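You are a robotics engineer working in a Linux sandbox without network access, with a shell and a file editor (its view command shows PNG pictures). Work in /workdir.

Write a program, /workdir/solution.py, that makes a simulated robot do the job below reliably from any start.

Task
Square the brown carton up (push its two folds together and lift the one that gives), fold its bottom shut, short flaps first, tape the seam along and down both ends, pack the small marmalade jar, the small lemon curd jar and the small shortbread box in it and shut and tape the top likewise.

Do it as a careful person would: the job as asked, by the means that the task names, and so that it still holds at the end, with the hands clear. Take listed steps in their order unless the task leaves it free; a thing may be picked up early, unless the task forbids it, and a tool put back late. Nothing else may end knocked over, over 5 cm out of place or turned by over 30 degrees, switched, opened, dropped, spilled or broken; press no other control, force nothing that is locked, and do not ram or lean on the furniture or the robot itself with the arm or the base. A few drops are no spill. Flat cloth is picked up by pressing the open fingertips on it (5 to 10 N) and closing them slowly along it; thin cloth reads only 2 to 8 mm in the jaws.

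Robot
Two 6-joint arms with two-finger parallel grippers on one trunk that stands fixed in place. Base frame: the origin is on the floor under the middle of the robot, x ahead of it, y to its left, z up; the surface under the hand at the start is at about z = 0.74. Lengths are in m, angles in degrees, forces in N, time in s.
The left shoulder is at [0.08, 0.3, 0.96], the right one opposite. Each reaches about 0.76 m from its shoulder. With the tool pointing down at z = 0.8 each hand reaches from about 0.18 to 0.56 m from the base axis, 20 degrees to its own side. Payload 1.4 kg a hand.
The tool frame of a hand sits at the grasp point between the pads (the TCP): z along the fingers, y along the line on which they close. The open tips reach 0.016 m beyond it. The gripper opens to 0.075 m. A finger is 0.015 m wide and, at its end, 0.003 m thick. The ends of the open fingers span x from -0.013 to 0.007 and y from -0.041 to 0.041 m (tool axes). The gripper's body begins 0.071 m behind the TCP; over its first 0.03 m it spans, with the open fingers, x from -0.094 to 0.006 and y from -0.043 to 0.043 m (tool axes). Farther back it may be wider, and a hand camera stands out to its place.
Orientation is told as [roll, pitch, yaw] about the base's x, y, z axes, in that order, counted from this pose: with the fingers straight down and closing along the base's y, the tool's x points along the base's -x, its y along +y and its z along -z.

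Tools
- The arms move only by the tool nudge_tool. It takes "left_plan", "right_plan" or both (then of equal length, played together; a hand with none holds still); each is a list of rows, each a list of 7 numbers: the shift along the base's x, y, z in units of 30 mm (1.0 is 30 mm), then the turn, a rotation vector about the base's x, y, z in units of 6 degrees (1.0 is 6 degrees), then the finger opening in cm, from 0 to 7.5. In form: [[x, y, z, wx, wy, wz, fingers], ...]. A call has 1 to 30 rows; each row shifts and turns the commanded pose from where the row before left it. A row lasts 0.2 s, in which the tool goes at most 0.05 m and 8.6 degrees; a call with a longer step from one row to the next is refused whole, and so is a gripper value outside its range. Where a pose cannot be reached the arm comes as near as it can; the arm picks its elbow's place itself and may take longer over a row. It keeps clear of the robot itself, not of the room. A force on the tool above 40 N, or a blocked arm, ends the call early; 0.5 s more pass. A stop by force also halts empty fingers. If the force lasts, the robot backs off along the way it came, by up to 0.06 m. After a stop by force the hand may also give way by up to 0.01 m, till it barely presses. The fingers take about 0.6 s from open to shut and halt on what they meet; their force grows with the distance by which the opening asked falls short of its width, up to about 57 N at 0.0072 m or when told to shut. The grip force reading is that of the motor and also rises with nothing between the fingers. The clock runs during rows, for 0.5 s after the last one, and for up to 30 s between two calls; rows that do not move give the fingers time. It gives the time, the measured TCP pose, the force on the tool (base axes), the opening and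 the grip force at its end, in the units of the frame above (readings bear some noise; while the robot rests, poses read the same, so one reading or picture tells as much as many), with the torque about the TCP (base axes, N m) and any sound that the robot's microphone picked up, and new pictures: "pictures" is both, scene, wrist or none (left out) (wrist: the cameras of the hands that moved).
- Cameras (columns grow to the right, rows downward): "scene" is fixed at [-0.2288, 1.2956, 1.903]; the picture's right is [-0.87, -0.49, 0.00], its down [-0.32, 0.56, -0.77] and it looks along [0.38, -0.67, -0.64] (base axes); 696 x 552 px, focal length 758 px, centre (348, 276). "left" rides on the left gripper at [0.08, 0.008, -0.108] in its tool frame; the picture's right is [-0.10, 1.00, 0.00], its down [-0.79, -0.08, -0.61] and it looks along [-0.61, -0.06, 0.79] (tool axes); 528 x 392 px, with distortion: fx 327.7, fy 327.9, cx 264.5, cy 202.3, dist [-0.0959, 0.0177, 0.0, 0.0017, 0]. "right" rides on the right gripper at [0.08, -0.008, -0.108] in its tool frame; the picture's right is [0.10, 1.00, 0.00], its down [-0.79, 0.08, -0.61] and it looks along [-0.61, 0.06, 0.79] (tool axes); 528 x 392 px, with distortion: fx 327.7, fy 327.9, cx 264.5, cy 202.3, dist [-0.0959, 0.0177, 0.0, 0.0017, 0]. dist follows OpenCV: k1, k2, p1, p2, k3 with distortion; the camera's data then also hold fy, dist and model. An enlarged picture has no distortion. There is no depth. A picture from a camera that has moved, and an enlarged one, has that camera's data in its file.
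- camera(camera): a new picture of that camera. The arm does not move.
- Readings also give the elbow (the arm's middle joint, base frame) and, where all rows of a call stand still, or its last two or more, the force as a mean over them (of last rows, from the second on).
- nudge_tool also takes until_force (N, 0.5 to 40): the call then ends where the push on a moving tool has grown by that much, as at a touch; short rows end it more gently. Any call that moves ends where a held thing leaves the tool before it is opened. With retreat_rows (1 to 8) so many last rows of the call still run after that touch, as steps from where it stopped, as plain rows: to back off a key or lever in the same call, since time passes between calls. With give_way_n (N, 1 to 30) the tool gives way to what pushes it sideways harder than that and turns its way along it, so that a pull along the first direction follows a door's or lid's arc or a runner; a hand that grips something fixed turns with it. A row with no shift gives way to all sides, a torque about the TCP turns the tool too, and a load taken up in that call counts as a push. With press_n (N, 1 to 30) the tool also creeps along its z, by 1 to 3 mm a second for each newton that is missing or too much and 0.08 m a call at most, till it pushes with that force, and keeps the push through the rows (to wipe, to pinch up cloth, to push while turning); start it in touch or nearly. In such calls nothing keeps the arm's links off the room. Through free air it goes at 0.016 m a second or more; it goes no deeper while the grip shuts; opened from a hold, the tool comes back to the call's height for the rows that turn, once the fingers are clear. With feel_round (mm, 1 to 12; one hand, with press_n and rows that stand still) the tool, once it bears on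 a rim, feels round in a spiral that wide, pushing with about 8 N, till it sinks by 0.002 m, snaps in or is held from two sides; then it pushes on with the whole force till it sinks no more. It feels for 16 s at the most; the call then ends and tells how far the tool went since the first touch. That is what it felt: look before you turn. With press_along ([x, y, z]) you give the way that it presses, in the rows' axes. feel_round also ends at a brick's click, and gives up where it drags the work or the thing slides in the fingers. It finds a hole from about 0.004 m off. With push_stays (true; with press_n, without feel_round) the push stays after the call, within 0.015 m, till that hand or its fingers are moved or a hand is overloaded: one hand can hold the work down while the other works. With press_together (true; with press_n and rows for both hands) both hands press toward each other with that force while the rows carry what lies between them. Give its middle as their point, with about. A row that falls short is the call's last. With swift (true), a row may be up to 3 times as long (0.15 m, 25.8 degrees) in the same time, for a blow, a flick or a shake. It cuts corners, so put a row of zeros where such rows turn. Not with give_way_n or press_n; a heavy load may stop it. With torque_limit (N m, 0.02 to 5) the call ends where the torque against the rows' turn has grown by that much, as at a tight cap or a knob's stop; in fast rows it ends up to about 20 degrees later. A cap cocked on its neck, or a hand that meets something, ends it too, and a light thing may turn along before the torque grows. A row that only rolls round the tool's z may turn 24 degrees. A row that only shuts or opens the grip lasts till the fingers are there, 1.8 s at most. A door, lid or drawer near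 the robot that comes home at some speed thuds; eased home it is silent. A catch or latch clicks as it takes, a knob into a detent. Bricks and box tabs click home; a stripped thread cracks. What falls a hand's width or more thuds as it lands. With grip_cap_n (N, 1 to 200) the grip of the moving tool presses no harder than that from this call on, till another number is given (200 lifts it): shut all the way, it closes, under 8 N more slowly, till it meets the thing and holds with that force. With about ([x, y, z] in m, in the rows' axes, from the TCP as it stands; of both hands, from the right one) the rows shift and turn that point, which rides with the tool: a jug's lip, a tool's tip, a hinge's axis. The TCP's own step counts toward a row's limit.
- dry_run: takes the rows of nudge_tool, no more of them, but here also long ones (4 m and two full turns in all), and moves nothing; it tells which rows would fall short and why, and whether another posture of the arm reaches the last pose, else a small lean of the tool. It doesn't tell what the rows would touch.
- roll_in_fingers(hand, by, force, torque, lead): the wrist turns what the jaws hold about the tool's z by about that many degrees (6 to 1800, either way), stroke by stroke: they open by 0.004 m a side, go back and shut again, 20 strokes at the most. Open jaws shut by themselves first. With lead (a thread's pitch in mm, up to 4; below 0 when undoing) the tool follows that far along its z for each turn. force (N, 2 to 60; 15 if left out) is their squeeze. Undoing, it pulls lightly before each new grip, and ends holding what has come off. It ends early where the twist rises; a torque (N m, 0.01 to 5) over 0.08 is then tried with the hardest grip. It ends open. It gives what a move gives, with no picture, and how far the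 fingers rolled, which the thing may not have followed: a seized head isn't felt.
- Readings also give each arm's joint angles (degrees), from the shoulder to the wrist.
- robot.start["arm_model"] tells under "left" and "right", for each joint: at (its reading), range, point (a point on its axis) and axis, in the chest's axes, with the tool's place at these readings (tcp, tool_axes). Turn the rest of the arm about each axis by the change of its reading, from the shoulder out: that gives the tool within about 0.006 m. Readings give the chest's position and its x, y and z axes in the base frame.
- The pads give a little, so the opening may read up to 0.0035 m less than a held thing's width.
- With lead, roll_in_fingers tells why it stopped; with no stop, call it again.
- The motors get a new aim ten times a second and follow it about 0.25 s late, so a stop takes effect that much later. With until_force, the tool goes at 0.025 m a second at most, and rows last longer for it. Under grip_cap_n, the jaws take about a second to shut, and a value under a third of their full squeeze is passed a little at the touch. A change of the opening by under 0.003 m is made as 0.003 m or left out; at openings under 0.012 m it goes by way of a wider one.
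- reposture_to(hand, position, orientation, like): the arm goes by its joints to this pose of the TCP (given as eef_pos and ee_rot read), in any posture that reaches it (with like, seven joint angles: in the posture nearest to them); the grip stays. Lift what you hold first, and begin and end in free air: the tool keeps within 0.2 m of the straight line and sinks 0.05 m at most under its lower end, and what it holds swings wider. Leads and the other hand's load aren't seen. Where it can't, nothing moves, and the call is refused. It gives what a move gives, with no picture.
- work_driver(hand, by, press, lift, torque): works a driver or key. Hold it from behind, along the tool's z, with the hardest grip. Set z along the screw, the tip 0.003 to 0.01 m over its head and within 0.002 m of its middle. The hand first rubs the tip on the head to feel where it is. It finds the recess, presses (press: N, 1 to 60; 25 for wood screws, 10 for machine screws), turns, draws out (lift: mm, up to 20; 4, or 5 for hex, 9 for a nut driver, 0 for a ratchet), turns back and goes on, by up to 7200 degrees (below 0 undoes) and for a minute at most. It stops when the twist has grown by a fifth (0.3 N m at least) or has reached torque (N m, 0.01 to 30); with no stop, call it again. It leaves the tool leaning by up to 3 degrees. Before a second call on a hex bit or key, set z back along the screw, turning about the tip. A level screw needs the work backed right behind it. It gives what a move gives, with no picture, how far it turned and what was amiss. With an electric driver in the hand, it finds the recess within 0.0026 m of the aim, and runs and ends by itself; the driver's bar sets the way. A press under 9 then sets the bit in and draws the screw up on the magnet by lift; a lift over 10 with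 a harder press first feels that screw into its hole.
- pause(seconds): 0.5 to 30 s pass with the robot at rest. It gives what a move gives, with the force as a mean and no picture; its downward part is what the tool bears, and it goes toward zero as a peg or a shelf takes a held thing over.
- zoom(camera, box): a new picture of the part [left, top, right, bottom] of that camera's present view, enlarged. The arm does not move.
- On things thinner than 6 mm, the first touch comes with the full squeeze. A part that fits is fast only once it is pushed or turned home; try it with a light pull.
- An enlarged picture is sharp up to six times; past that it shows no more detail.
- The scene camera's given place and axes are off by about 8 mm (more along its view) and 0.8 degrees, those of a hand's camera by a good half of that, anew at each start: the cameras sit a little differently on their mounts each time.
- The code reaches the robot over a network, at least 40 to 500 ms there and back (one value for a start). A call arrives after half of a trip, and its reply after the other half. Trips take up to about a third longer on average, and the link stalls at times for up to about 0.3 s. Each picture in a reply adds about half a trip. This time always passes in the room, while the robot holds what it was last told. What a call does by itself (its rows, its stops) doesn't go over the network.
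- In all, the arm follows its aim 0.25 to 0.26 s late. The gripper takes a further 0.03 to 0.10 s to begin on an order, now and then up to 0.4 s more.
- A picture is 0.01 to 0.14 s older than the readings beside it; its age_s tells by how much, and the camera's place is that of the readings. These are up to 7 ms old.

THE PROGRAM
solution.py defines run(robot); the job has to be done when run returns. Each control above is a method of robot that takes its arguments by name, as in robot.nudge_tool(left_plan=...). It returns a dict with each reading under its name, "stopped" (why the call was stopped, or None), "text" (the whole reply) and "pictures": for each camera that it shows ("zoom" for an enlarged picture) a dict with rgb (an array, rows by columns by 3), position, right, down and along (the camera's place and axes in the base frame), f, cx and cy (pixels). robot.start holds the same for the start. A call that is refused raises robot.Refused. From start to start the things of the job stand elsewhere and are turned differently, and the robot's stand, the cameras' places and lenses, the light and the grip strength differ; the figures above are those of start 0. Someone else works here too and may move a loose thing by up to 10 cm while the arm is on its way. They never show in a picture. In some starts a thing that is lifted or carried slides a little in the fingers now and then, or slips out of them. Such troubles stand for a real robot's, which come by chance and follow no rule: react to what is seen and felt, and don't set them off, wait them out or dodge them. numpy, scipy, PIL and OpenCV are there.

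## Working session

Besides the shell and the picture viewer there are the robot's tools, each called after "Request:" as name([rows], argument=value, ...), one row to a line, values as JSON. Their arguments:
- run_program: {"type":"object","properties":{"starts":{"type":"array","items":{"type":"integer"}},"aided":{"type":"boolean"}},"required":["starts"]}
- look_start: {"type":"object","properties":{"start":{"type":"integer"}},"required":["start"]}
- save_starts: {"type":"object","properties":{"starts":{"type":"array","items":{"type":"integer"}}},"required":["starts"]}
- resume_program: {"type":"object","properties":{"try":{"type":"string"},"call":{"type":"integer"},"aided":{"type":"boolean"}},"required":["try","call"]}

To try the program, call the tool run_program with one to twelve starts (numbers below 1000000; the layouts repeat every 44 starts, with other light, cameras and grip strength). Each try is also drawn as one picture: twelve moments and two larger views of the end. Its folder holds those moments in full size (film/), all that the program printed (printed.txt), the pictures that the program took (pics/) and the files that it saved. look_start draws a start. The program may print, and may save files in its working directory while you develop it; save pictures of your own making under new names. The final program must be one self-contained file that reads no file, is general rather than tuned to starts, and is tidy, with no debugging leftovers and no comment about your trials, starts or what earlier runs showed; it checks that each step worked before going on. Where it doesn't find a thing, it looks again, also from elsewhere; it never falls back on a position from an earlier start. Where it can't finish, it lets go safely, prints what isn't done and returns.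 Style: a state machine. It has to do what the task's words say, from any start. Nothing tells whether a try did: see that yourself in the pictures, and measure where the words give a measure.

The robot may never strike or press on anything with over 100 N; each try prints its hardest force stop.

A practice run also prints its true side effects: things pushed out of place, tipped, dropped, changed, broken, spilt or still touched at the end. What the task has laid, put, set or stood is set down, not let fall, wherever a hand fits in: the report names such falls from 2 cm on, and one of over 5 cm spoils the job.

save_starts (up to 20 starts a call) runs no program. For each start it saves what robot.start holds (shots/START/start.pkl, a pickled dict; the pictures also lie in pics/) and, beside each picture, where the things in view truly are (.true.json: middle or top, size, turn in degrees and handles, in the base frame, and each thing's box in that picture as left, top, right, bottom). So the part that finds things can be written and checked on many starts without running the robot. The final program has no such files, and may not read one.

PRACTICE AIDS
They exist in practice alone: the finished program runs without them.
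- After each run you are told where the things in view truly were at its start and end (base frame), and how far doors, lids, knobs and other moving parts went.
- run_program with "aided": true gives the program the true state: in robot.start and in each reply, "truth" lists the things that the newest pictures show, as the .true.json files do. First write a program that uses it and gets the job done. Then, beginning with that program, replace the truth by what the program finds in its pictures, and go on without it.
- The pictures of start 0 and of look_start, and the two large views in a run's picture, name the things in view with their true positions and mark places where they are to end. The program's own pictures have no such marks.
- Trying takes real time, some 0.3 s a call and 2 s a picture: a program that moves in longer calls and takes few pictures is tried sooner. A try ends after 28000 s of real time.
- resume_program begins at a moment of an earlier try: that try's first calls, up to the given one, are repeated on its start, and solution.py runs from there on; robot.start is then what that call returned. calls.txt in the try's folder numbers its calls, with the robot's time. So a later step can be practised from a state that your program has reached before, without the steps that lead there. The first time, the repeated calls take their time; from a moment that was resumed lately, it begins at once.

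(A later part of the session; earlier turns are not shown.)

View /workdir/view/a.png

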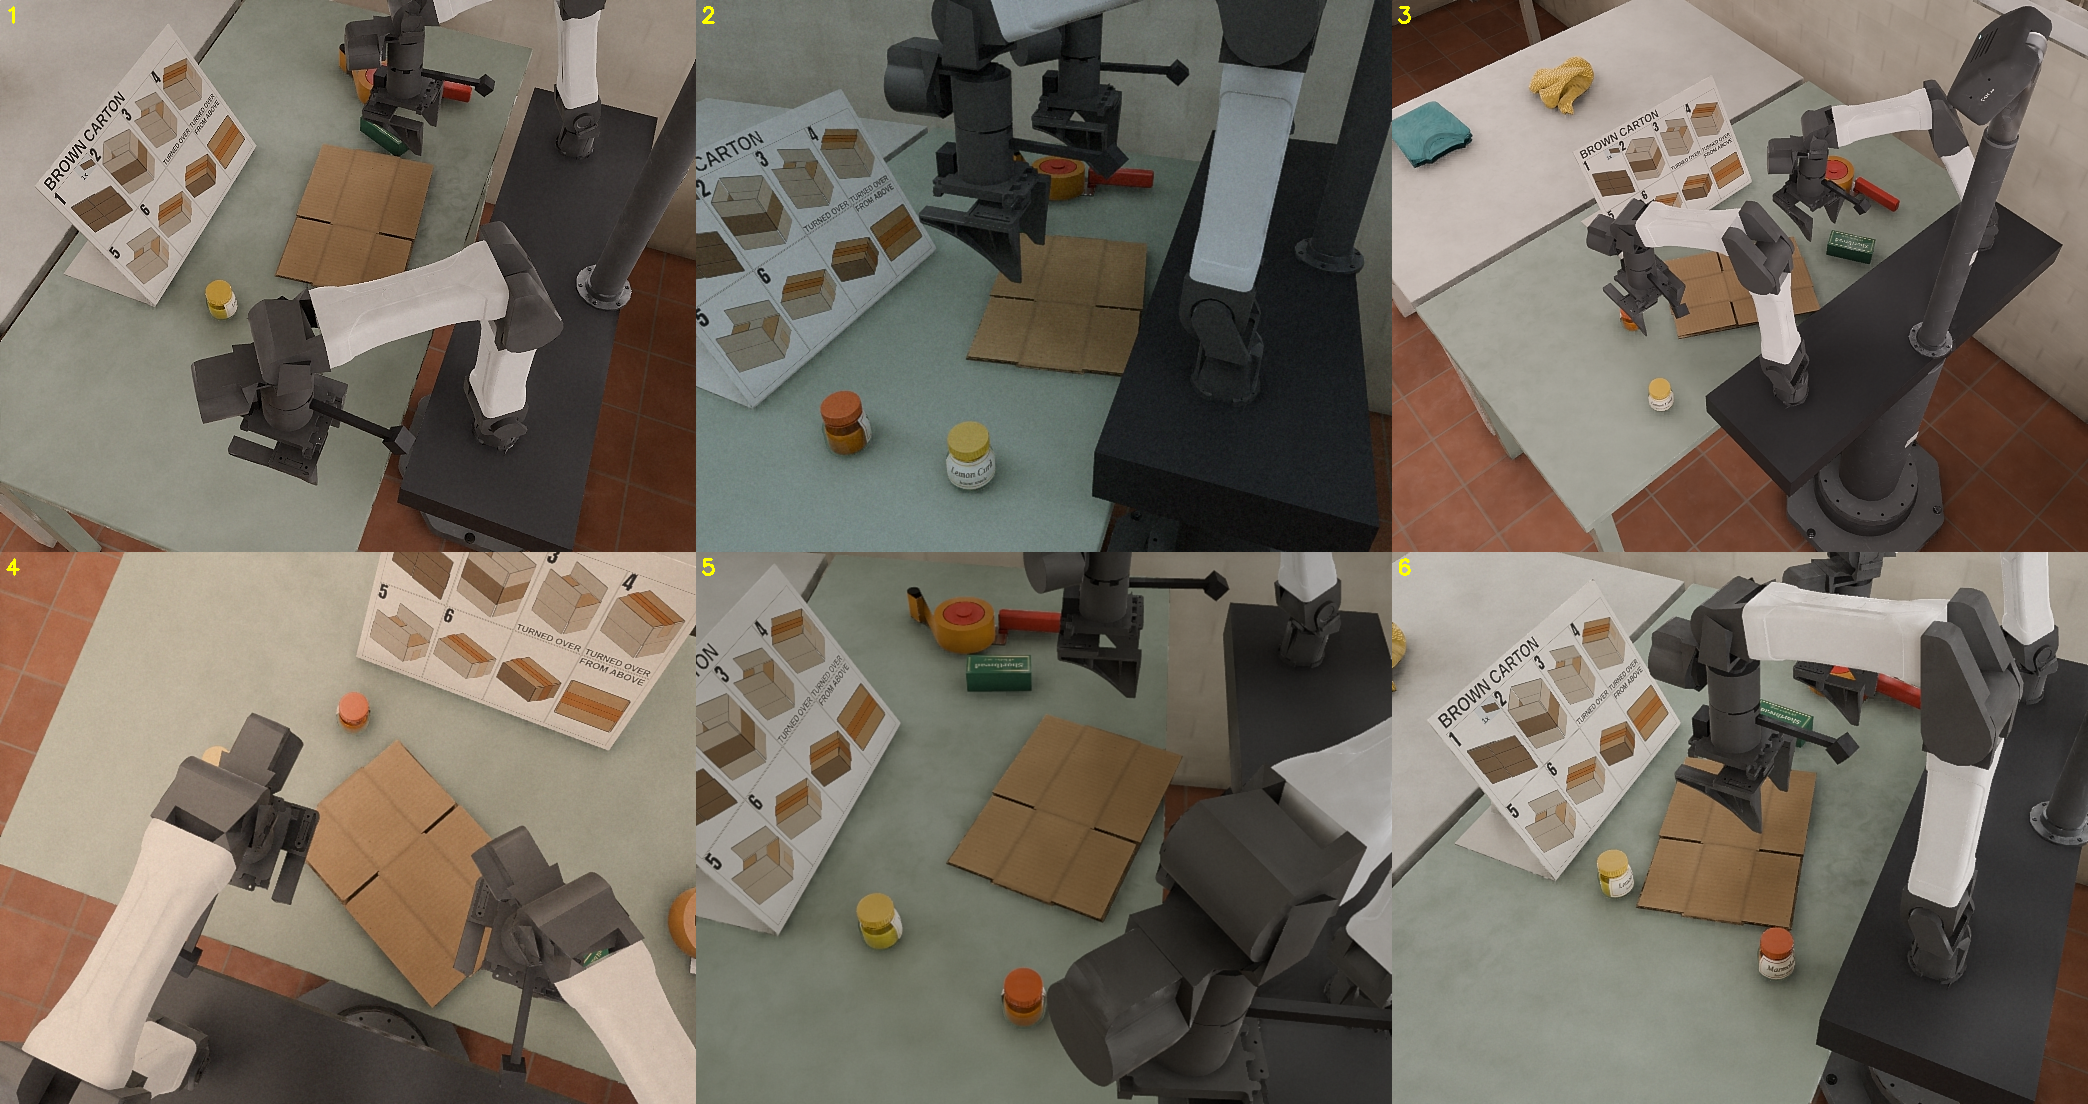

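View /workdir/view/b.png

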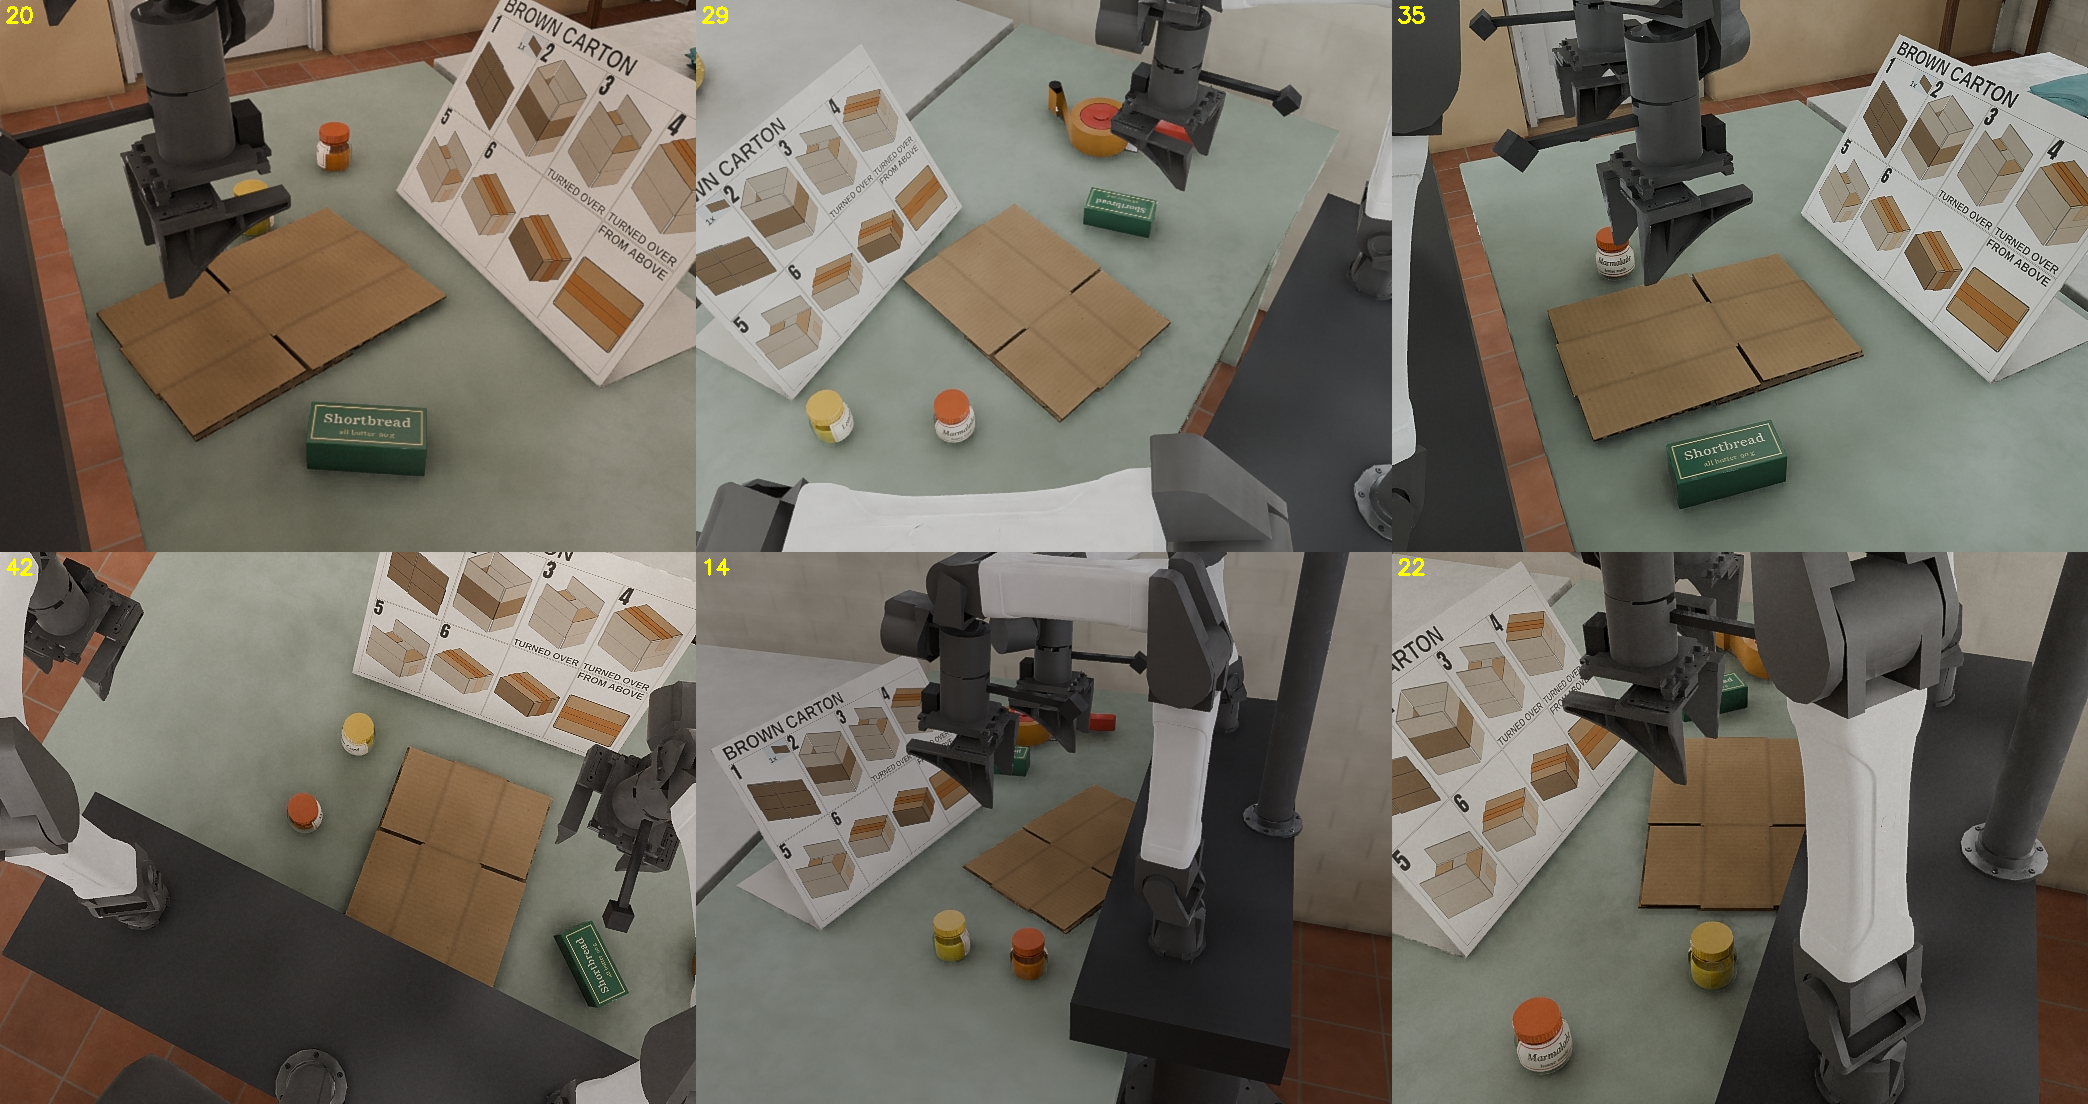

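```bash
cd /workdir; cat > solution.py <<'E'
import numpy as np, json
def run(robot):
    s=robot.start
    print([k for k in s]); print(json.dumps(s.get('truth'))[:6000])
    print([m for m in dir(robot) if not m.startswith('_')])
    r=robot.zoom(camera='scene',box=[0,0,300,330]); print(r['text']); print({a:b for a,b in r['pictures']['zoom'].items() if a!='rgb'})
    r=robot.nudge_tool(right_plan=[[0,-0.8,0.3,0,0,0,7.5]]*8,pictures='both'); print(r['text'])
    r=robot.zoom(camera='scene',box=[300,0,520,170])
    r=robot.nudge_tool(right_plan=[[0.3,-0.4,0.0,0,0,0,7.5]]*8,pictures='both'); print(r['text'])
    r=robot.zoom(camera='scene',box=[300,0,520,170])
    print(json.dumps(r.get('truth'))[:6000])
    r=robot.dry_run(right_plan=[[0,0,-5,0,0,0,7.5],[10,0,0,0,0,0,7.5]]); print(r)
E
```

```text
(no output)
```

Request:
run_program(starts=[1], aided=true)

```text
start 1: the program ran to its end; ended at 5 s after 6 calls; force stops 0; side effects: none; picture: runs/004_start1/film.png
truly, at the start (base frame, m): brown carton middle [0.401, -0.012, 0.742], turned -84.0 degrees; small marmalade jar middle [0.409, 0.287, 0.771], turned -55.0 degrees; brown carton inside top [0.362, -0.016, 0.813], turned -84.0 degrees; small lemon curd jar middle [0.566, 0.194, 0.771], turned -45.0 degrees; small shortbread box middle [0.426, -0.307, 0.76], turned 155.0 degrees; brown carton back bottom flap middle [0.335, -0.159, 0.751], turned to 0.0 degrees (shut 90.0, open 0.0); brown carton back wall middle [0.416, -0.151, 0.751], turned to 178.0 degrees (shut 90.0, open 0.0); brown carton front bottom flap middle [0.32, -0.02, 0.742], turned to 0.0 degrees (shut 90.0, open 0.0); brown carton left bottom flap middle [0.321, 0.01, 0.748], turned to 0.0 degrees (shut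 90.0, open 0.0); brown carton left wall middle [0.398, 0.018, 0.748], turned to 2.0 degrees (shut 90.0, open 0.0); brown carton back top flap middle [0.497, -0.142, 0.751], turned to 0.0 degrees (shut 90.0, open 0.0); brown carton front top flap middle [0.482, -0.003, 0.742], turned to 0.0 degrees (shut 90.0, open 0.0); brown carton left top flap middle [0.475, 0.026, 0.748], turned to 0.0 degrees (shut 90.0, open 0.0); red tape gun middle [0.443, -0.441, 0.769], turned 3.0 degrees
truly, at the end (base frame, m): brown carton middle [0.401, -0.012, 0.742], turned -84.0 degrees; small marmalade jar middle [0.409, 0.287, 0.771], turned -55.0 degrees; brown carton inside top [0.362, -0.016, 0.813], turned -84.0 degrees; small lemon curd jar middle [0.566, 0.194, 0.771], turned -45.0 degrees; small shortbread box middle [0.426, -0.307, 0.76], turned 155.0 degrees; red tape gun middle [0.443, -0.441, 0.769], turned 3.0 degrees; brown carton right bottom flap middle [0.342, -0.189, 0.744], turned to -0.0 degrees (shut 90.0, open 0.0); brown carton back bottom flap middle [0.335, -0.159, 0.751], turned to 0.0 degrees (shut 90.0, open 0.0); brown carton right wall middle [0.419, -0.181, 0.744], turned to 2.0 degrees (shut 90.0, open 0.0); brown carton back wall middle [0.416, -0.151, 0.751], turned to 178.0 degrees (shut 90.0, open 0.0); brown carton right top flap middle [0.496, -0.173, 0.744], turned to -0.0 degrees (shut 90.0, open 0.0); brown carton back top flap middle [0.497, -0.142, 0.751], turned to 0.0 degrees (shut 90.0, open 0.0); brown carton front bottom flap middle [0.32, -0.02, 0.742], turned to 0.0 degrees (shut 90.0, open 0.0)
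truly, parts that move: brown carton back bottom flap turns from 90 (shut) to 0 (open) degrees: 0 at the start, 0 to 0 on the way, 0 at the end; brown carton back wall turns from 90 (shut) to 0 (open) degrees: 178 at the start, 178 to 178 on the way, 178 at the end; brown carton front bottom flap turns from 90 (shut) to 0 (open) degrees: 0 at the start, 0 to 0 on the way, 0 at the end; brown carton left bottom flap turns from 90 (shut) to 0 (open) degrees: 0 at the start, 0 to 0 on the way, 0 at the end; brown carton left wall turns from 90 (shut) to 0 (open) degrees: 2 at the start, 2 to 2 on the way, 2 at the end; brown carton back top flap turns from 90 (shut) to 0 (open) degrees: 0 at the start, 0 to 0 on the way, 0 at the end; brown carton front top flap turns from 90 (shut) to 0 (open) degrees: 0 at the start, 0 to 0 on the way, 0 at the end; brown carton left top flap turns from 90 (shut) to 0 (open) degrees: 0 at the start, 0 to 0 on the way, 0 at the end
 0.111 m and 0.0 degrees; no clear posture reaches the last pose from here)', 'truth': [{'name': 'brown carton', 'centre': [0.401, -0.012, 0.742], 'size': [0.2, 0.091, 0.004], 'yaw': -84.0, 'tilt': 0, 'foot_top_z': [0.74, 0.743]}, {'name': 'small marmalade jar', 'centre': [0.409, 0.287, 0.771], 'size': [0.052, 0.052, 0.062], 'yaw': -55.0, 'tilt': 0, 'foot_top_z': [0.74, 0.802]}, {'name': 'brown carton inside', 'top': [0.362, -0.016, 0.813], 'size': [0.188, 0.128], 'yaw': -84.0}, {'name': 'small lemon curd jar', 'centre': [0.566, 0.194, 0.771], 'size': [0.052, 0.052, 0.062], 'yaw': -45.0, 'tilt': 0, 'foot_top_z': [0.74, 0.802]}, {'name': 'small shortbread box', 'centre': [0.426, -0.307, 0.76], 'size': [0.11, 0.05, 0.04], 'yaw': 155.0, 'tilt': 0, 'foot_top_z': [0.74, 0.78]}, {'name': 'red tape gun', 'centre': [0.443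, -0.441, 0.769], 'size': [0.307, 0.125, 0.058], 'yaw': 3.0, 'tilt': 0, 'foot_top_z': [0.74, 0.798], 'handles': [[0.35, -0.462, 0.769]]}, {'name': 'brown carton right bottom flap', 'centre': [0.342, -0.189, 0.744], 'handles': [[0.312, -0.169, 0.743]], 'moves': 'turns', 'axis': [-0.1, 0.99, -0.03], 'pivot': [0.377, -0.185, 0.744], 'now': -0.0, 'shut_open': [90.0, 0.0]}, {'name': 'brown carton back bottom flap', 'centre': [0.335, -0.159, 0.751], 'handles': [[0.311, -0.194, 0.751]], 'moves': 'turns', 'axis': [0.1, -0.99, 0.0], 'pivot': [0.37, -0.156, 0.751], 'now': 0.0, 'shut_open': [90.0, 0.0]}, {'name': 'brown carton right wall', 'centre': [0.419, -0.181, 0.744], 'moves': 'turns', 'axis': [-0.99, -0.1, 0.0], 'pivot': [0.412, -0.111, 0.743], 'now': 2.0, 'shut_open': [90.0, 0.0]}, {'name': 'brown carton back wall', 'centre': [0.416, -0.151, 0.751], 'moves': 'turns', 'axis': [-0.99, -0.1, 0.0], 'pivot': [0.426, -0.25, 0.749], 'now': 178.0, 'shut_open': [90.0, 0.0]}, {'name': 'brown carton right top flap', 'centre': [0.496, -0.173, 0.744], 'handles': [[0.523, -0.17, 0.744]], 'moves': 'turns', 'axis': [0.1, -0.99, 0.03], 'pivot': [0.46, -0.176, 0.744], 'now': -0.0, 'shut_open': [90.0, 0.0]}, {'name': 'brown carton back top flap', 'centre': [0.497, -0.142, 0.751], 'handles': [[0.524, -0.14, 0.751]], 'moves': 'turns', 'axis': [-0.1, 0.99, 0.0], 'pivot': [0.461, -0.146, 0.751], 'now': 0.0, 'shut_open': [90.0, 0.0]}, {'name': 'brown carton front bottom flap', 'centre': [0.32, -0.02, 0.742], 'handles': [[0.29, 0.009, 0.742]], 'moves': 'turns', 'axis': [-0.1, 0.99, 0.0], 'pivot': [0.356, -0.016, 0.742], 'now': 0.0, 'shut_open': [90.0, 0.0]}], 'pictures': {}}
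```

```bash
cd /workdir; ls -R runs/004_start1; cat runs/004_start1/calls.txt; cut -c1-900 runs/004_start1/printed.txt
```

```text
runs/004_start1:
calls.txt
film
film.png
pics
printed.txt
solution.py

runs/004_start1/film:
00_0s.png
01_0s.png
02_2s.png
03_2s.png
04_2s.png
05_2s.png
06_4s.png
07_4s.png
08_4s.png
09_4s.png
10_5s.png
11_5s.png

runs/004_start1/pics:
000_left.json
000_left.png
000_right.json
000_right.png
000_scene.json
000_scene.png
001_zoom.json
001_zoom.png
002_right.json
002_right.png
002_scene.json
002_scene.png
003_zoom.json
003_zoom.png
004_right.json
004_right.png
004_scene.json
004_scene.png
005_zoom.json
005_zoom.png
1 0.1 s zoom
2 2.4 s nudge_tool
3 2.6 s zoom
4 4.1 s nudge_tool
5 4.3 s zoom
6 4.5 s dry_run
['stopped', 'text', 'clock', 'left_eef_pos', 'left_ee_rot', 'left_ft_force', 'left_wrist_torque', 'left_gripper_width', 'left_grasp_force', 'left_joint angles', 'left_elbow', 'right_eef_pos', 'right_ee_rot', 'right_ft_force', 'right_wrist_torque', 'right_gripper_width', 'right_grasp_force', 'right_joint angles', 'right_elbow', 'chest position', 'chest axes', 'truth', 'pictures', 'arm_model']
[{"name": "brown carton", "centre": [0.401, -0.012, 0.742], "size": [0.2, 0.091, 0.004], "yaw": -84.0, "tilt": 0, "foot_top_z": [0.74, 0.743]}, {"name": "small marmalade jar", "centre": [0.409, 0.287, 0.771], "size": [0.052, 0.052, 0.062], "yaw": -55.0, "tilt": 0, "foot_top_z": [0.74, 0.802]}, {"name": "brown carton inside", "top": [0.362, -0.016, 0.813], "size": [0.188, 0.128], "yaw": -84.0}, {"name": "small lemon curd jar", "centre": [0.566, 0.194, 0.771], "size": [0.052, 0.052, 0.062], "yaw": -45.0, "tilt": 0, "foot_top_z": [0.74, 0.802]}, {"name": "small shortbread box", "centre": [0.426, -0.307, 0.76], "size": [0.11, 0.05, 0.04], "yaw": 155.0, "tilt":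 0, "foot_top_z": [0.74, 0.78]}, {"name": "brown carton back bottom flap", "centre": [0.335, -0.159, 0.751], "handles": [[0.311, -0.194, 0.751]], "moves": "turns", "axis": [0.1, -0.99, 0.0], "pivot": [0.37, -0.156, 0.751], "now": 0.0, "
['Refused', 'start']
1.67 times; it has an f, cx and cy of its own
{'position': array([0.1221, 0.7763, 1.8922]), 'right': array([-0.9372, -0.3489,  0.    ]), 'down': array([-0.2877,  0.7728, -0.5657]), 'along': array([ 0.1973, -0.5301, -0.8246]), 'f': 1268.4, 'cx': 582.1, 'cy': 461.7, 'age_s': 0.075}
clock: 2.4
left_eef_pos: [0.2586, 0.4697, 1.0204]
left_ee_rot: [-0.5, 0.1, 0.8]
left_ft_force: [-0.6, -0.1, 0.2]
left_wrist_torque: [-0.01, -0.03, 0.02]
left_gripper_width: 0.0749
left_grasp_force: 0.1
left_joint angles: [-35.3, 6.2, 0.0, 88.8, 85.3, 89.7, -34.4]
left_elbow: [0.1, 0.328, 1.2221]
right_eef_pos: [0.3095, -0.3202, 1.0211]
right_ee_rot: [0.6, 0.3, -0.6]
right_ft_force: [-0.4, 1.2, -4.1]
right_wrist_torque: [-0.01, -0.15, -0.1]
right_gripper_width: 0.0749
right_grasp_force: 0.1
right_joint angles: [-4.3, 5.7, 0.0, 89.3, 85.3, 89.4, -3.8]
right_elbow: [0.1059, -0.303, 1.2229]
right joints allow a turn about the tool's z of: [130.0, -120.0]
chest position: [0.0001, -0.0002, 0.9599]
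chest axes: [[1.0, 0.0, 0.0], [0.0, 1.0, 0.0], [0.0, 0.0, 1.0]]
clock: 4.1
left_eef_pos: [0.2586, 0.4697, 1.0204]
left_ee_rot: [-0.5, 0.1, 0.8]
left_ft_force: [-0.5, 0.3, -0.5]
left_wrist_torque: [0.0, 0.03, -0.01]
left_gripper_width: 0.0749
left_grasp_force: 0.1
left_joint angles: [-35.3, 6.2, 0.0, 88.8, 85.3, 89.7, -34.4]
left_elbow: [0.1, 0.328, 1.2221]
right_eef_pos: [0.3385, -0.3629, 1.0282]
right_ee_rot: [0.2, -1.5, 0.3]
right_ft_force: [-8.7, 3.5, -5.4]
right_wrist_torque: [-0.08, -0.1, -0.07]
right_gripper_width: 0.0749
right_grasp_force: 0.0
right_joint angles: [-11.3, 12.2, 0.0, 79.8, 86.6, 89.5, -11.6]
right_elbow: [0.1338, -0.3149, 1.2181]
right hand out of reach, approached as far as the arm can: row 4 (row 4: joint 4 at its end (1 is at the shoulder); short by 0.009 m and 0.0 degrees)
right joints allow a turn about the tool's z of: [140.0, -110.0]
chest position: [0.0001, -0.0002, 0.9599]
chest axes: [[1.0, 0.0, 0.0], [0.0, 1.0, 0.0], [0.0, 0.0, 1.0]]
[{"name": "brown carton", "centre": [0.401, -0.012, 0.742], "size": [0.2, 0.091, 0.004], "yaw": -84.0, "tilt": 0, "foot_top_z": [0.74, 0.743]}, {"name": "small marmalade jar", "centre": [0.409, 0.287, 0.771], "size": [0.052, 0.052, 0.062], "yaw": -55.0, "tilt": 0, "foot_top_z": [0.74, 0.802]}, {"name": "brown carton inside", "top": [0.362, -0.016, 0.813], "size": [0.188, 0.128], "yaw": -84.0}, {"name": "small lemon curd jar", "centre": [0.566, 0.194, 0.771], "size": [0.052, 0.052, 0.062], "yaw": -45.0, "tilt": 0, "foot_top_z": [0.74, 0.802]}, {"name": "small shortbread box", "centre": [0.426, -0.307, 0.76], "size": [0.11, 0.05, 0.04], "yaw": 155.0, "tilt": 0, "foot_top_z": [0.74, 0.78]}, {"name": "red tape gun", "centre": [0.443, -0.441, 0.769], "size": [0.307, 0.125, 0.058], "yaw": 3.0, "tilt": 0, "foot_top_z":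 [0.74, 0.798], "handles": [[0.35, -0.462, 0.769]]}, {"name": "brown carton r
{'stopped': None, 'text': 'right hand would fall short: row 2 (row 2: joint 4 at its end (1 is at the shoulder); short by 0.111 m and 0.0 degrees; no clear posture reaches the last pose from here)', 'right hand would fall short': 'row 2 (row 2: joint 4 at its end (1 is at the shoulder); short by 0.111 m and 0.0 degrees; no clear posture reaches the last pose from here)', 'truth': [{'name': 'brown carton', 'centre': [0.401, -0.012, 0.742], 'size': [0.2, 0.091, 0.004], 'yaw': -84.0, 'tilt': 0, 'foot_top_z': [0.74, 0.743]}, {'name': 'small marmalade jar', 'centre': [0.409, 0.287, 0.771], 'size': [0.052, 0.052, 0.062], 'yaw': -55.0, 'tilt': 0, 'foot_top_z': [0.74, 0.802]}, {'name': 'brown carton inside', 'top': [0.362, -0.016, 0.813], 'size': [0.188, 0.128], 'yaw': -84.0}, {'name': 'small lemon curd jar', 'centre': [0.566, 0.194, 0.771], 'size': [0.052, 0.052, 0.062], 'yaw': -45.0, 'tilt': 0
```

View /workdir/runs/004_start1/pics/001_zoom.png

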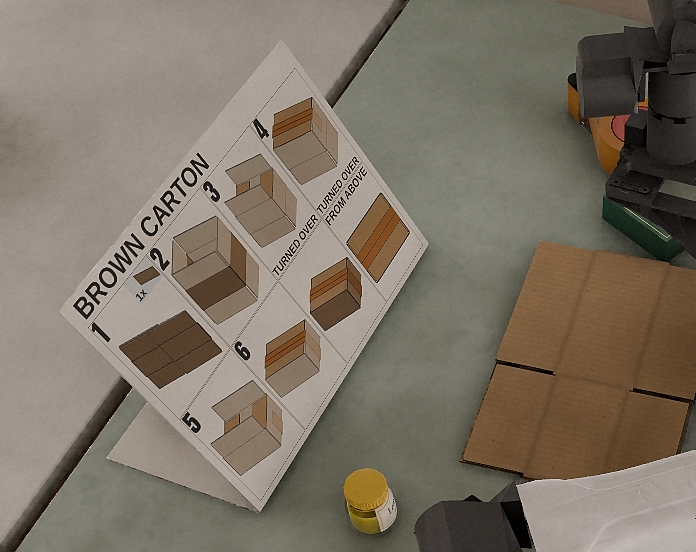

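View /workdir/runs/004_start1/pics/004_right.png

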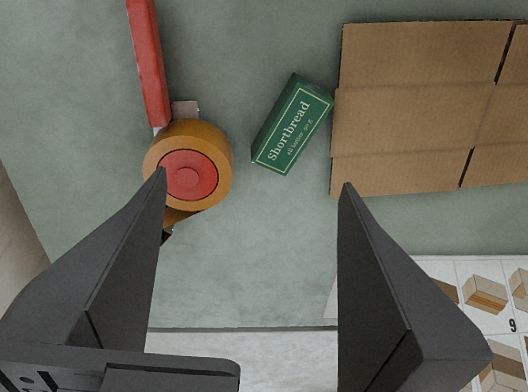

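View /workdir/runs/004_start1/film.png

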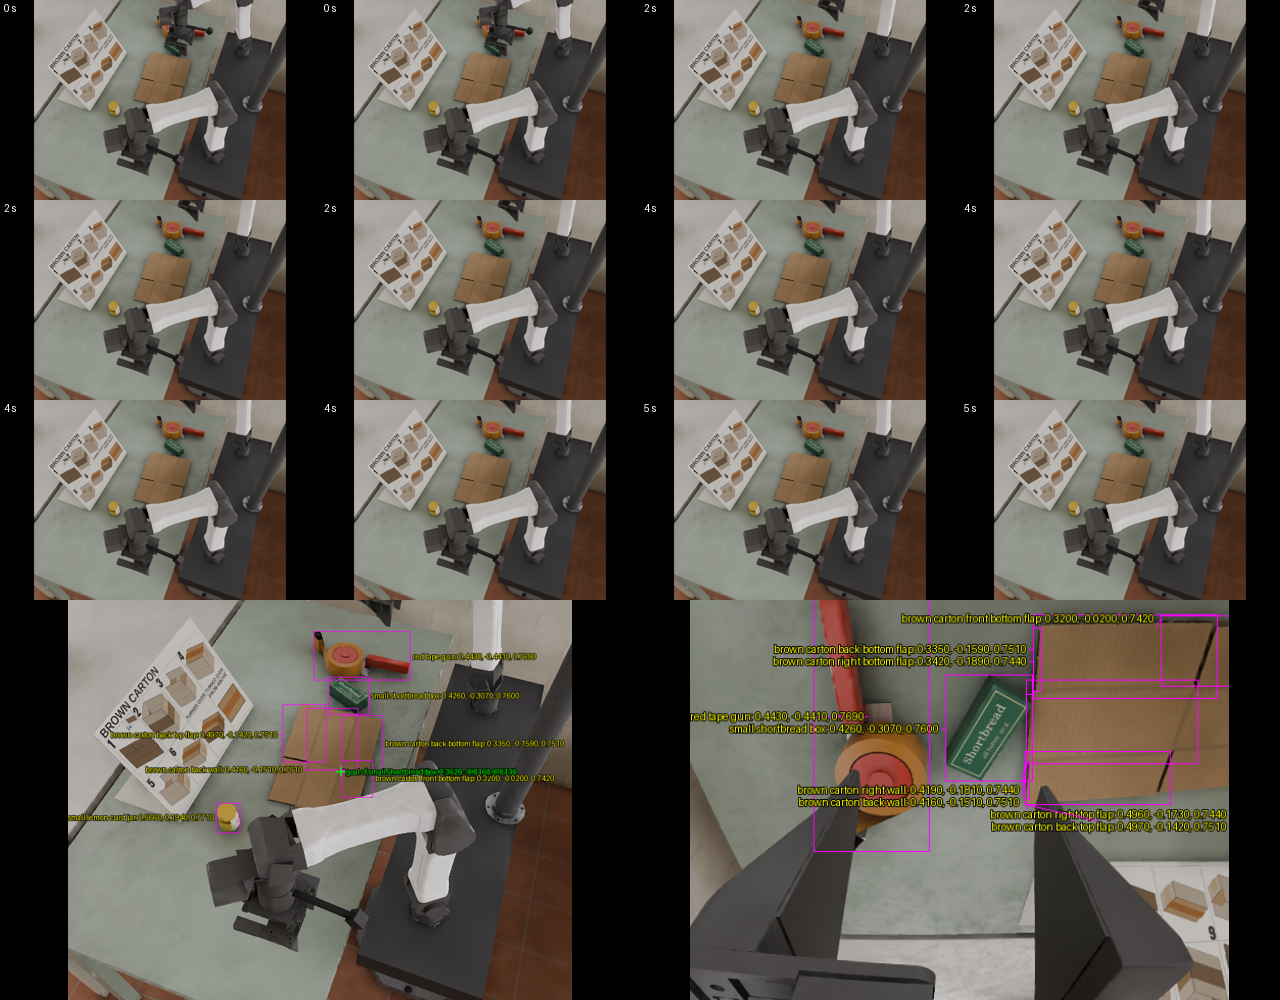

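```bash
cd /workdir; cat > tools/kin0.py <<'E'
import pickle,numpy as np
from scipy.spatial.transform import Rotation as Ro
np.set_printoptions(precision=4,suppress=True)
for i in (0,1,5):
  s=pickle.load(open(f'shots/{i}/start.pkl','rb'))
  for h in ('left','right'):
    m=s['arm_model'][h]
    P=np.array(m['point']);A=np.array(m['axis']);q=np.array(m['at']);tcp=np.array(m['tcp']);R=np.array(m['tool_axes']).T
    q0=np.array([0,0,0,90,90,90,0.])
    for j in range(7):
        if j==2: continue
        r=Ro.from_rotvec(A[j]/np.linalg.norm(A[j])*np.radians(q0[j]-q[j])).as_matrix()
        for k in range(j+1,7):
            P[k]=r@(P[k]-P[j])+P[j];A[k]=r@A[k]
        tcp=r@(tcp-P[j])+P[j];R=r@R
    print(i,h,m['range']);print(np.c_[P,A]);print(tcp);print(R)
E
python3 tools/kin0.py | head -52
```

```text
0 left [[-148.0, 173.0], [-88.0, 118.0], [0.0, 0.0], [2.0, 175.0], [-88.0, 88.0], [2.0, 178.0], [-118.0, 118.0]]
[[ 0.06    0.3    -0.0409  0.      0.     -1.    ]
 [ 0.08    0.3     0.     -0.0001  1.      0.    ]
 [ 0.08    0.3     0.      0.      0.      0.    ]
 [ 0.08    0.3     0.264  -0.0001  1.      0.    ]
 [ 0.325   0.3     0.324  -0.0001  1.     -0.    ]
 [ 0.3645  0.3     0.2501  1.      0.0001 -0.    ]
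 [ 0.325   0.3     0.2147 -0.     -0.0001  1.    ]]
[0.281  0.3    0.0837]
[[-1.     -0.      0.    ]
 [-0.      1.      0.0001]
 [ 0.      0.0001 -1.    ]]
0 right [[-148.0, 173.0], [-88.0, 118.0], [0.0, 0.0], [2.0, 175.0], [-88.0, 88.0], [2.0, 178.0], [-118.0, 118.0]]
[[ 0.06   -0.3    -0.0409  0.      0.      1.    ]
 [ 0.08   -0.3     0.      0.      1.      0.    ]
 [ 0.08   -0.3     0.      0.      0.      0.    ]
 [ 0.08   -0.3     0.2639  0.      1.      0.    ]
 [ 0.325  -0.3     0.324   0.      1.      0.    ]
 [ 0.3646 -0.3     0.25   -1.      0.      0.0001]
 [ 0.325  -0.3     0.2147 -0.     -0.     -1.    ]]
[ 0.2811 -0.3     0.0836]
[[-1.      0.0001 -0.    ]
 [ 0.0001  1.     -0.    ]
 [ 0.0001  0.     -1.    ]]
1 left [[-148.0, 173.0], [-88.0, 118.0], [0.0, 0.0], [2.0, 175.0], [-88.0, 88.0], [2.0, 178.0], [-118.0, 118.0]]
[[ 0.06    0.3    -0.0409  0.      0.     -1.    ]
 [ 0.0799  0.3     0.      0.      1.      0.    ]
 [ 0.0799  0.3     0.      0.      0.      0.    ]
 [ 0.08    0.2999  0.264   0.      1.     -0.    ]
 [ 0.325   0.2999  0.324   0.      1.     -0.    ]
 [ 0.3645  0.3     0.25    1.0001 -0.     -0.0002]
 [ 0.325   0.3     0.2147  0.0002  0.0001  1.    ]]
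[0.281  0.2999 0.0837]
[[-1.     -0.     -0.0002]
 [ 0.      1.     -0.0001]
 [ 0.0002 -0.0001 -1.    ]]
1 right [[-148.0, 173.0], [-88.0, 118.0], [0.0, 0.0], [2.0, 175.0], [-88.0, 88.0], [2.0, 178.0], [-118.0, 118.0]]
[[ 0.06   -0.3    -0.0409  0.      0.      1.    ]
 [ 0.08   -0.2999 -0.     -0.      1.      0.    ]
 [ 0.08   -0.2999 -0.      0.      0.      0.    ]
 [ 0.08   -0.3     0.264  -0.      1.     -0.    ]
 [ 0.325  -0.2999  0.324  -0.      1.     -0.    ]
 [ 0.3645 -0.3     0.25   -1.      0.      0.    ]
 [ 0.3251 -0.3     0.2147 -0.      0.0001 -1.    ]]
[ 0.281  -0.3     0.0837]
[[-1.      0.0001 -0.    ]
 [ 0.0001  1.      0.0001]
 [-0.0001  0.0001 -1.    ]]
5 left [[-148.0, 173.0], [-88.0, 118.0], [0.0, 0.0], [2.0, 175.0], [-88.0, 88.0], [2.0, 178.0], [-118.0, 118.0]]
[[ 0.06    0.3    -0.0409  0.      0.     -1.    ]
 [ 0.08    0.3     0.      0.0001  1.      0.    ]
 [ 0.08    0.3     0.      0.      0.      0.    ]
```

```bash
cd /workdir; mkdir -p src; cat > src/kin.py <<'E'
import math

import cv2
import numpy as np
from scipy.optimize import least_squares
from scipy.spatial.transform import Rotation

# ---------------------------------------------------------------- geometry

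EX, EY, EZ = np.eye(3)
DOWN = np.diag([-1.0, 1.0, -1.0])
HANDS = ("left", "right")


def vec(*a):
    return np.array(a, float)


def unit(v):
    return v / np.linalg.norm(v)


def rot(axis, deg):
    return Rotation.from_rotvec(unit(np.asarray(axis, float)) * math.radians(deg)).as_matrix()


def rotvec(R):
    return Rotation.from_matrix(R).as_rotvec(degrees=True)


def from_rotvec(w):
    return Rotation.from_rotvec(w, degrees=True).as_matrix()


def wrap(a, period=360.0):
    return (a + period / 2) % period - period / 2


def pose(p, R=None):
    T = np.eye(4)
    T[:3, 3] = p
    if R is not None:
        T[:3, :3] = R
    return T


def shifted(T, d):
    return pose(T[:3, 3] + d, T[:3, :3])


def turned(T, point, axis, deg):
    R = rot(axis, deg)
    return pose(point + R @ (T[:3, 3] - point), R @ T[:3, :3])


def apply(T, pts):
    return np.asarray(pts, float) @ T[:3, :3].T + T[:3, 3]


def blend(A, B, t):
    w = rotvec(B[:3, :3] @ A[:3, :3].T)
    return pose(A[:3, 3] + t * (B[:3, 3] - A[:3, 3]), from_rotvec(t * w) @ A[:3, :3])


def apart(A, B):
    """Distance and angle between two poses."""
    return (np.linalg.norm(A[:3, 3] - B[:3, 3]), np.linalg.norm(rotvec(A[:3, :3] @ B[:3, :3].T)))


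def aim(fingers, camera_side):
    """Tool axes with z along `fingers` and x as near as can be to `camera_side`."""
    z = unit(np.asarray(fingers, float))
    x = unit(camera_side - z * (z @ camera_side))
    return np.column_stack([x, np.cross(z, x), z])


def downward(yaw=0.0):
    return rot(EZ, yaw) @ DOWN


# ---------------------------------------------------------------- arm kinematics

SIDE = {"left": 1.0, "right": -1.0}
JOINT_RANGE = np.array([[-148, 173], [-88, 118], [2, 175], [-88, 88], [2, 178], [-118, 118]], float)
UPPER_ARM, FOREARM, WRIST_DROP = 0.264, math.hypot(0.245, 0.06), 0.074
FOREARM_BEND = math.atan2(0.06, 0.245)
WRIST_IN_TOOL = vec(-0.044, 0.0, -0.1664)


def solve_arm(hand, T):
    """Joint angles for a tool pose, with the places of shoulder, elbow and wrist; None if out of reach."""
    R = T[:3, :3]
    wrist = T[:3, 3] + R @ WRIST_IN_TOOL
    foot = vec(0.06, 0.3 * SIDE[hand], 0.96)
    d = wrist - foot
    q1 = math.atan2(d[1], d[0])
    out, across = vec(math.cos(q1), math.sin(q1), 0), vec(-math.sin(q1), math.cos(q1), 0)
    z = R[:, 2]
    sideways = math.asin(max(-1.0, min(1.0, z @ across)))
    pitch = math.atan2(-(z @ out), -z[2])
    r = d @ out - 0.02 + WRIST_DROP * math.sin(pitch)
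    h = d[2] + WRIST_DROP * math.cos(pitch)
    c = (r * r + h * h - UPPER_ARM ** 2 - FOREARM ** 2) / (2 * UPPER_ARM * FOREARM)
    if abs(c) > 1:
        return None
    bend = math.acos(c)
    q2 = math.atan2(r, h) - math.atan2(FOREARM * math.sin(bend), UPPER_ARM + FOREARM * math.cos(bend))
    q3 = bend + FOREARM_BEND
    q4 = math.pi + pitch - q2 - q3
    x0 = -out * math.cos(pitch) + EZ * math.sin(pitch)
    roll = math.atan2(np.cross(x0, R[:, 0]) @ z, x0 @ R[:, 0])
    s = SIDE[hand]
    q = np.degrees([-s * q1, q2, q3, q4, math.pi / 2 + s * sideways, -s * roll])
    shoulder = foot + 0.02 * out
    elbow = shoulder + UPPER_ARM * (out * math.sin(q2) + EZ * math.cos(q2))
    return q, np.array([shoulder, elbow, shoulder + r * out + h * EZ, wrist])


def joint_margin(hand, T):
    """Degrees left to the nearest joint stop in this pose; negative where it cannot be reached."""
    found = solve_arm(hand, T)
    if found is None:
        return -90.0
    q = found[0]
    return float(min((q - JOINT_RANGE[:, 0]).min(), (JOINT_RANGE[:, 1] - q).min(), q[2] - 25))


def read_pose(reply, hand):
    R = Rotation.from_euler("xyz", reply[hand + "_ee_rot"], degrees=True).as_matrix() @ DOWN
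    return pose(reply[hand + "_eef_pos"], R)

E
cat > tools/kin1.py <<'E'
import pickle,sys
sys.path.insert(0,'src')
from kin import *
np.set_printoptions(precision=3,suppress=True)
for i in (0,1,5,10,13):
  s=pickle.load(open(f'shots/{i}/start.pkl','rb'))
  for h in HANDS:
    q,P=solve_arm(h,read_pose(s,h))
    print(h,q-np.delete(s[h+'_joint angles'],2),P[1]-s[h+'_elbow'], s[h+'_ee_rot'], s[h+'_eef_pos'])
E
python3 tools/kin1.py
```

```text
left [ 0.007  0.032 -0.088  0.051 -0.004  0.007] [0. 0. 0.] [0.9, -0.8, -0.5] [0.2609, 0.3021, 0.959]
right [-0.033 -0.053  0.094 -0.084 -0.004 -0.019] [-0. -0.  0.] [1.5, 0.3, 1.3] [0.2697, 0.0141, 0.962]
left [ 0.017  0.033 -0.001  0.032 -0.056  0.016] [-0.  0.  0.] [-0.5, 0.1, 0.9] [0.2586, 0.4697, 1.0204]
right [ 0.021  0.011 -0.035  0.072 -0.024  0.023] [0.001 0.    0.   ] [1.0, -0.3, 0.7] [0.3068, -0.1294, 0.9591]
left [ 0.042 -0.028 -0.023  0.063  0.032  0.039] [0. 0. 0.] [1.0, -0.1, 0.7] [0.2438, 0.4818, 1.0296]
right [-0.005  0.052 -0.103  0.023 -0.092 -0.007] [ 0.    -0.    -0.001] [0.2, -0.5, 1.0] [0.3205, -0.0927, 0.9601]
left [-0.004 -0.026  0.1   -0.048  0.015 -0.007] [0. 0. 0.] [0.4, -1.2, -0.7] [0.3034, 0.1469, 0.9584]
right [-0.059  0.011 -0.053  0.038 -0.014 -0.052] [ 0. -0.  0.] [-0.3, 1.6, -0.9] [0.2752, -0.4378, 0.9557]
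left [-0.002 -0.07  -0.005  0.007 -0.052  0.092] [-0.    -0.001 -0.   ] [1.7, -0.4, 1.0] [0.2829, 0.5691, 0.9612]
right [ 0.035  0.002 -0.077  0.109 -0.003 -0.066] [-0. -0.  0.] [0.4, -0.4, 1.0] [0.2685, -0.0417, 0.9607]
```

```bash
cd /workdir; cat > src/dev.py <<'E'

import json, pickle
np.set_printoptions(precision=4, suppress=True, linewidth=200)
STEP_M, STEP_DEG = 0.045, 8.0

class Dev:
    def __init__(self, robot):
        self.robot = robot
        self.last = robot.start
        self.n = 0
        self.cmd = {h: read_pose(robot.start, h) for h in HANDS}
        self.grip = {h: min(7.5, round(robot.start[h + "_gripper_width"] * 100, 1)) for h in HANDS}
        self.truth = {}
        self.take(robot.start)

    def take(self, r):
        if "left_eef_pos" in r:
            self.last = r
        for t in r.get("truth", []) or []:
            self.truth[t["name"].replace("brown ", "").replace("small ", "")] = t
        return r

    def at(self, h):
        return read_pose(self.last, h)

    def force(self, h):
        return np.array(self.last[h + "_ft_force"])

    def show(self, tag, hands=HANDS):
        r = self.last
        for h in hands:
            T = self.at(h)
            print(f"{tag} t={r['clock']} {h[0]} p={T[:3,3]} rot={r[h+'_ee_rot']} err_mm={np.round((T[:3,3]-self.cmd[h][:3,3])*1000,1)} derr={np.round(rotvec(T[:3,:3]@self.cmd[h][:3,:3].T),1)} F={r[h+'_ft_force']} w={r[h+'_gripper_width']}")
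        extra = [l for l in r["text"].split("\n") if not l.startswith(("left_", "right_", "clock", "chest", "left joints", "right joints"))]
        if extra or r["stopped"]:
            print("   >>", r["stopped"], extra)

    def angles(self):
        r = self.last
        print("   truth:", "; ".join(
            (f"{t['name'][13:]}={t['now']:.0f}" if "now" in t else f"{t['name']} {t.get('centre', t.get('top'))} y{t.get('yaw')} t{t.get('tilt')}")
            for t in r.get("truth", []) if "jar" not in t["name"] and "shortbread" not in t["name"]))

    def go(self, left=None, right=None, grip=None, step=STEP_M, deg=STEP_DEG, rest=0, **kw):
        paths = {h: (p if isinstance(p, list) else [p]) for h, p in (("left", left), ("right", right)) if p is not None}
        if grip is not None:
            for h in paths:
                self.grip[h] = grip[h] if isinstance(grip, dict) else grip
        n = max(len(p) for p in paths.values())
        seq = {h: [self.cmd[h]] for h in paths}
        for i in range(n):
            ends = {h: p[min(i, len(p) - 1)] for h, p in paths.items()}
            k = 1
            for h in paths:
                d, a = apart(seq[h][-1], ends[h])
                k = max(k, math.ceil(d / step - 1e-6), math.ceil(a / deg - 1e-6))
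            for h in paths:
                A = seq[h][-1]
                seq[h] += [blend(A, ends[h], (j + 1) / k) for j in range(k)]
        for h in paths:
            seq[h] += [seq[h][-1]] * rest
        total = len(seq[next(iter(paths))]) - 1
        pics = kw.pop("pictures", None)
        for a in range(0, total, 30):
            b = min(total, a + 30)
            args = dict(kw)
            for h in paths:
                args[h + "_plan"] = [[*((B[:3, 3] - A[:3, 3]) / 0.03).tolist(), *(rotvec(B[:3, :3] @ A[:3, :3].T) / 6).tolist(), self.grip[h]]
                                     for A, B in zip(seq[h][a:b], seq[h][a + 1:b + 1])]
                self.cmd[h] = seq[h][b]
            if b == total and pics:
                args["pictures"] = pics
            r = self.take(self.robot.nudge_tool(**args))
            if r["stopped"]:
                for h in paths:
                    self.cmd[h] = self.at(h)
                break
        return r

    def pic(self, cam, box=None):
        r = self.robot.zoom(camera=cam, box=[int(b) for b in box]) if box is not None else self.robot.camera(camera=cam)
        self.take(r)
        return next(iter(r["pictures"].values()))

    def zoom_at(self, p, size, cam="scene"):
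        c = self.robot.start["pictures"].get(cam) or self.pic(cam)
        d = np.asarray(p) - c["position"]
        z = d @ c["along"]
        u, v = c["cx"] + c["f"] * (d @ c["right"]) / z, c["cy"] + c["f"] * (d @ c["down"]) / z
        w = min(c["f"] * size / z / 2, 347)
        u = min(max(u, w), 696 - w); hh = w * 552 / 696; v = min(max(v, hh), 552 - hh)
        return self.pic(cam, [u - w, v - hh, u + w, v + hh])

CAM_IN_TOOL = {"left": (vec(0.08, 0.008, -0.108), vec(-0.61, -0.06, 0.79)), "right": (vec(0.08, -0.008, -0.108), vec(-0.61, 0.06, 0.79))}
E
cat > mk.sh <<'E'
#!/bin/bash
cat src/kin.py src/dev.py "$@" > solution.py
E
chmod +x mk.sh; mkdir -p exp; cat > exp/e1.py <<'E'
def run(robot):
    d=Dev(robot)
    d.show('start')
    for i in range(2):
        d.go(right=d.cmd['right'],rest=2); d.show('zero',['right'])
    for i in range(3):
        d.go(right=shifted(d.cmd['right'],vec(0,-0.05,0.03))); d.show('up',['right'])
        d.go(right=shifted(d.cmd['right'],vec(0,0.05,-0.03))); d.show('dn',['right'])
    g=d.truth['red tape gun']; print(g)
    c=np.array(g['centre'])
    # close views
    d.go(right=pose(vec(0.33,-0.3,1.0),downward(0)))
    def view(target,campos,name):
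        along=unit(target-campos)
        right=unit(np.cross(along,EZ)); dn=np.cross(along,right)
        # tool: z is 37.6 deg toward picture-up
        a=math.radians(37.6+14)
        z=along*math.cos(a)-dn*math.sin(a)
        x=-(dn*math.cos(a)+along*math.sin(a))
        R=np.column_stack([x,np.cross(z,x),z])
        T=pose(campos-R@vec(0.08,-0.008,-0.108),R)
        print(name,joint_margin('right',T),T[:3,3])
        return T
    for k,(p,yaw) in enumerate([((0.46,-0.44,0.92),0),((0.50,-0.44,0.87),0),((0.50,-0.36,0.86),-70),((0.50,-0.54,0.86),70)]):
        T=pose(vec(*p),downward(yaw)); print(joint_margin('right',T))
        d.go(right=[shifted(d.cmd['right'],vec(0,0,0.0)),T],pictures='wrist'); d.show('v',['right'])
        d.pic('right',[130,0,400,200])
    d.go(right=pose(vec(0.25,-0.55,1.0),downward(0)))
    d.zoom_at(c,0.36)
    d.zoom_at(c+vec(0.1,0,0),0.22)
E
./mk.sh exp/e1.py
```

```text
(no output)
```

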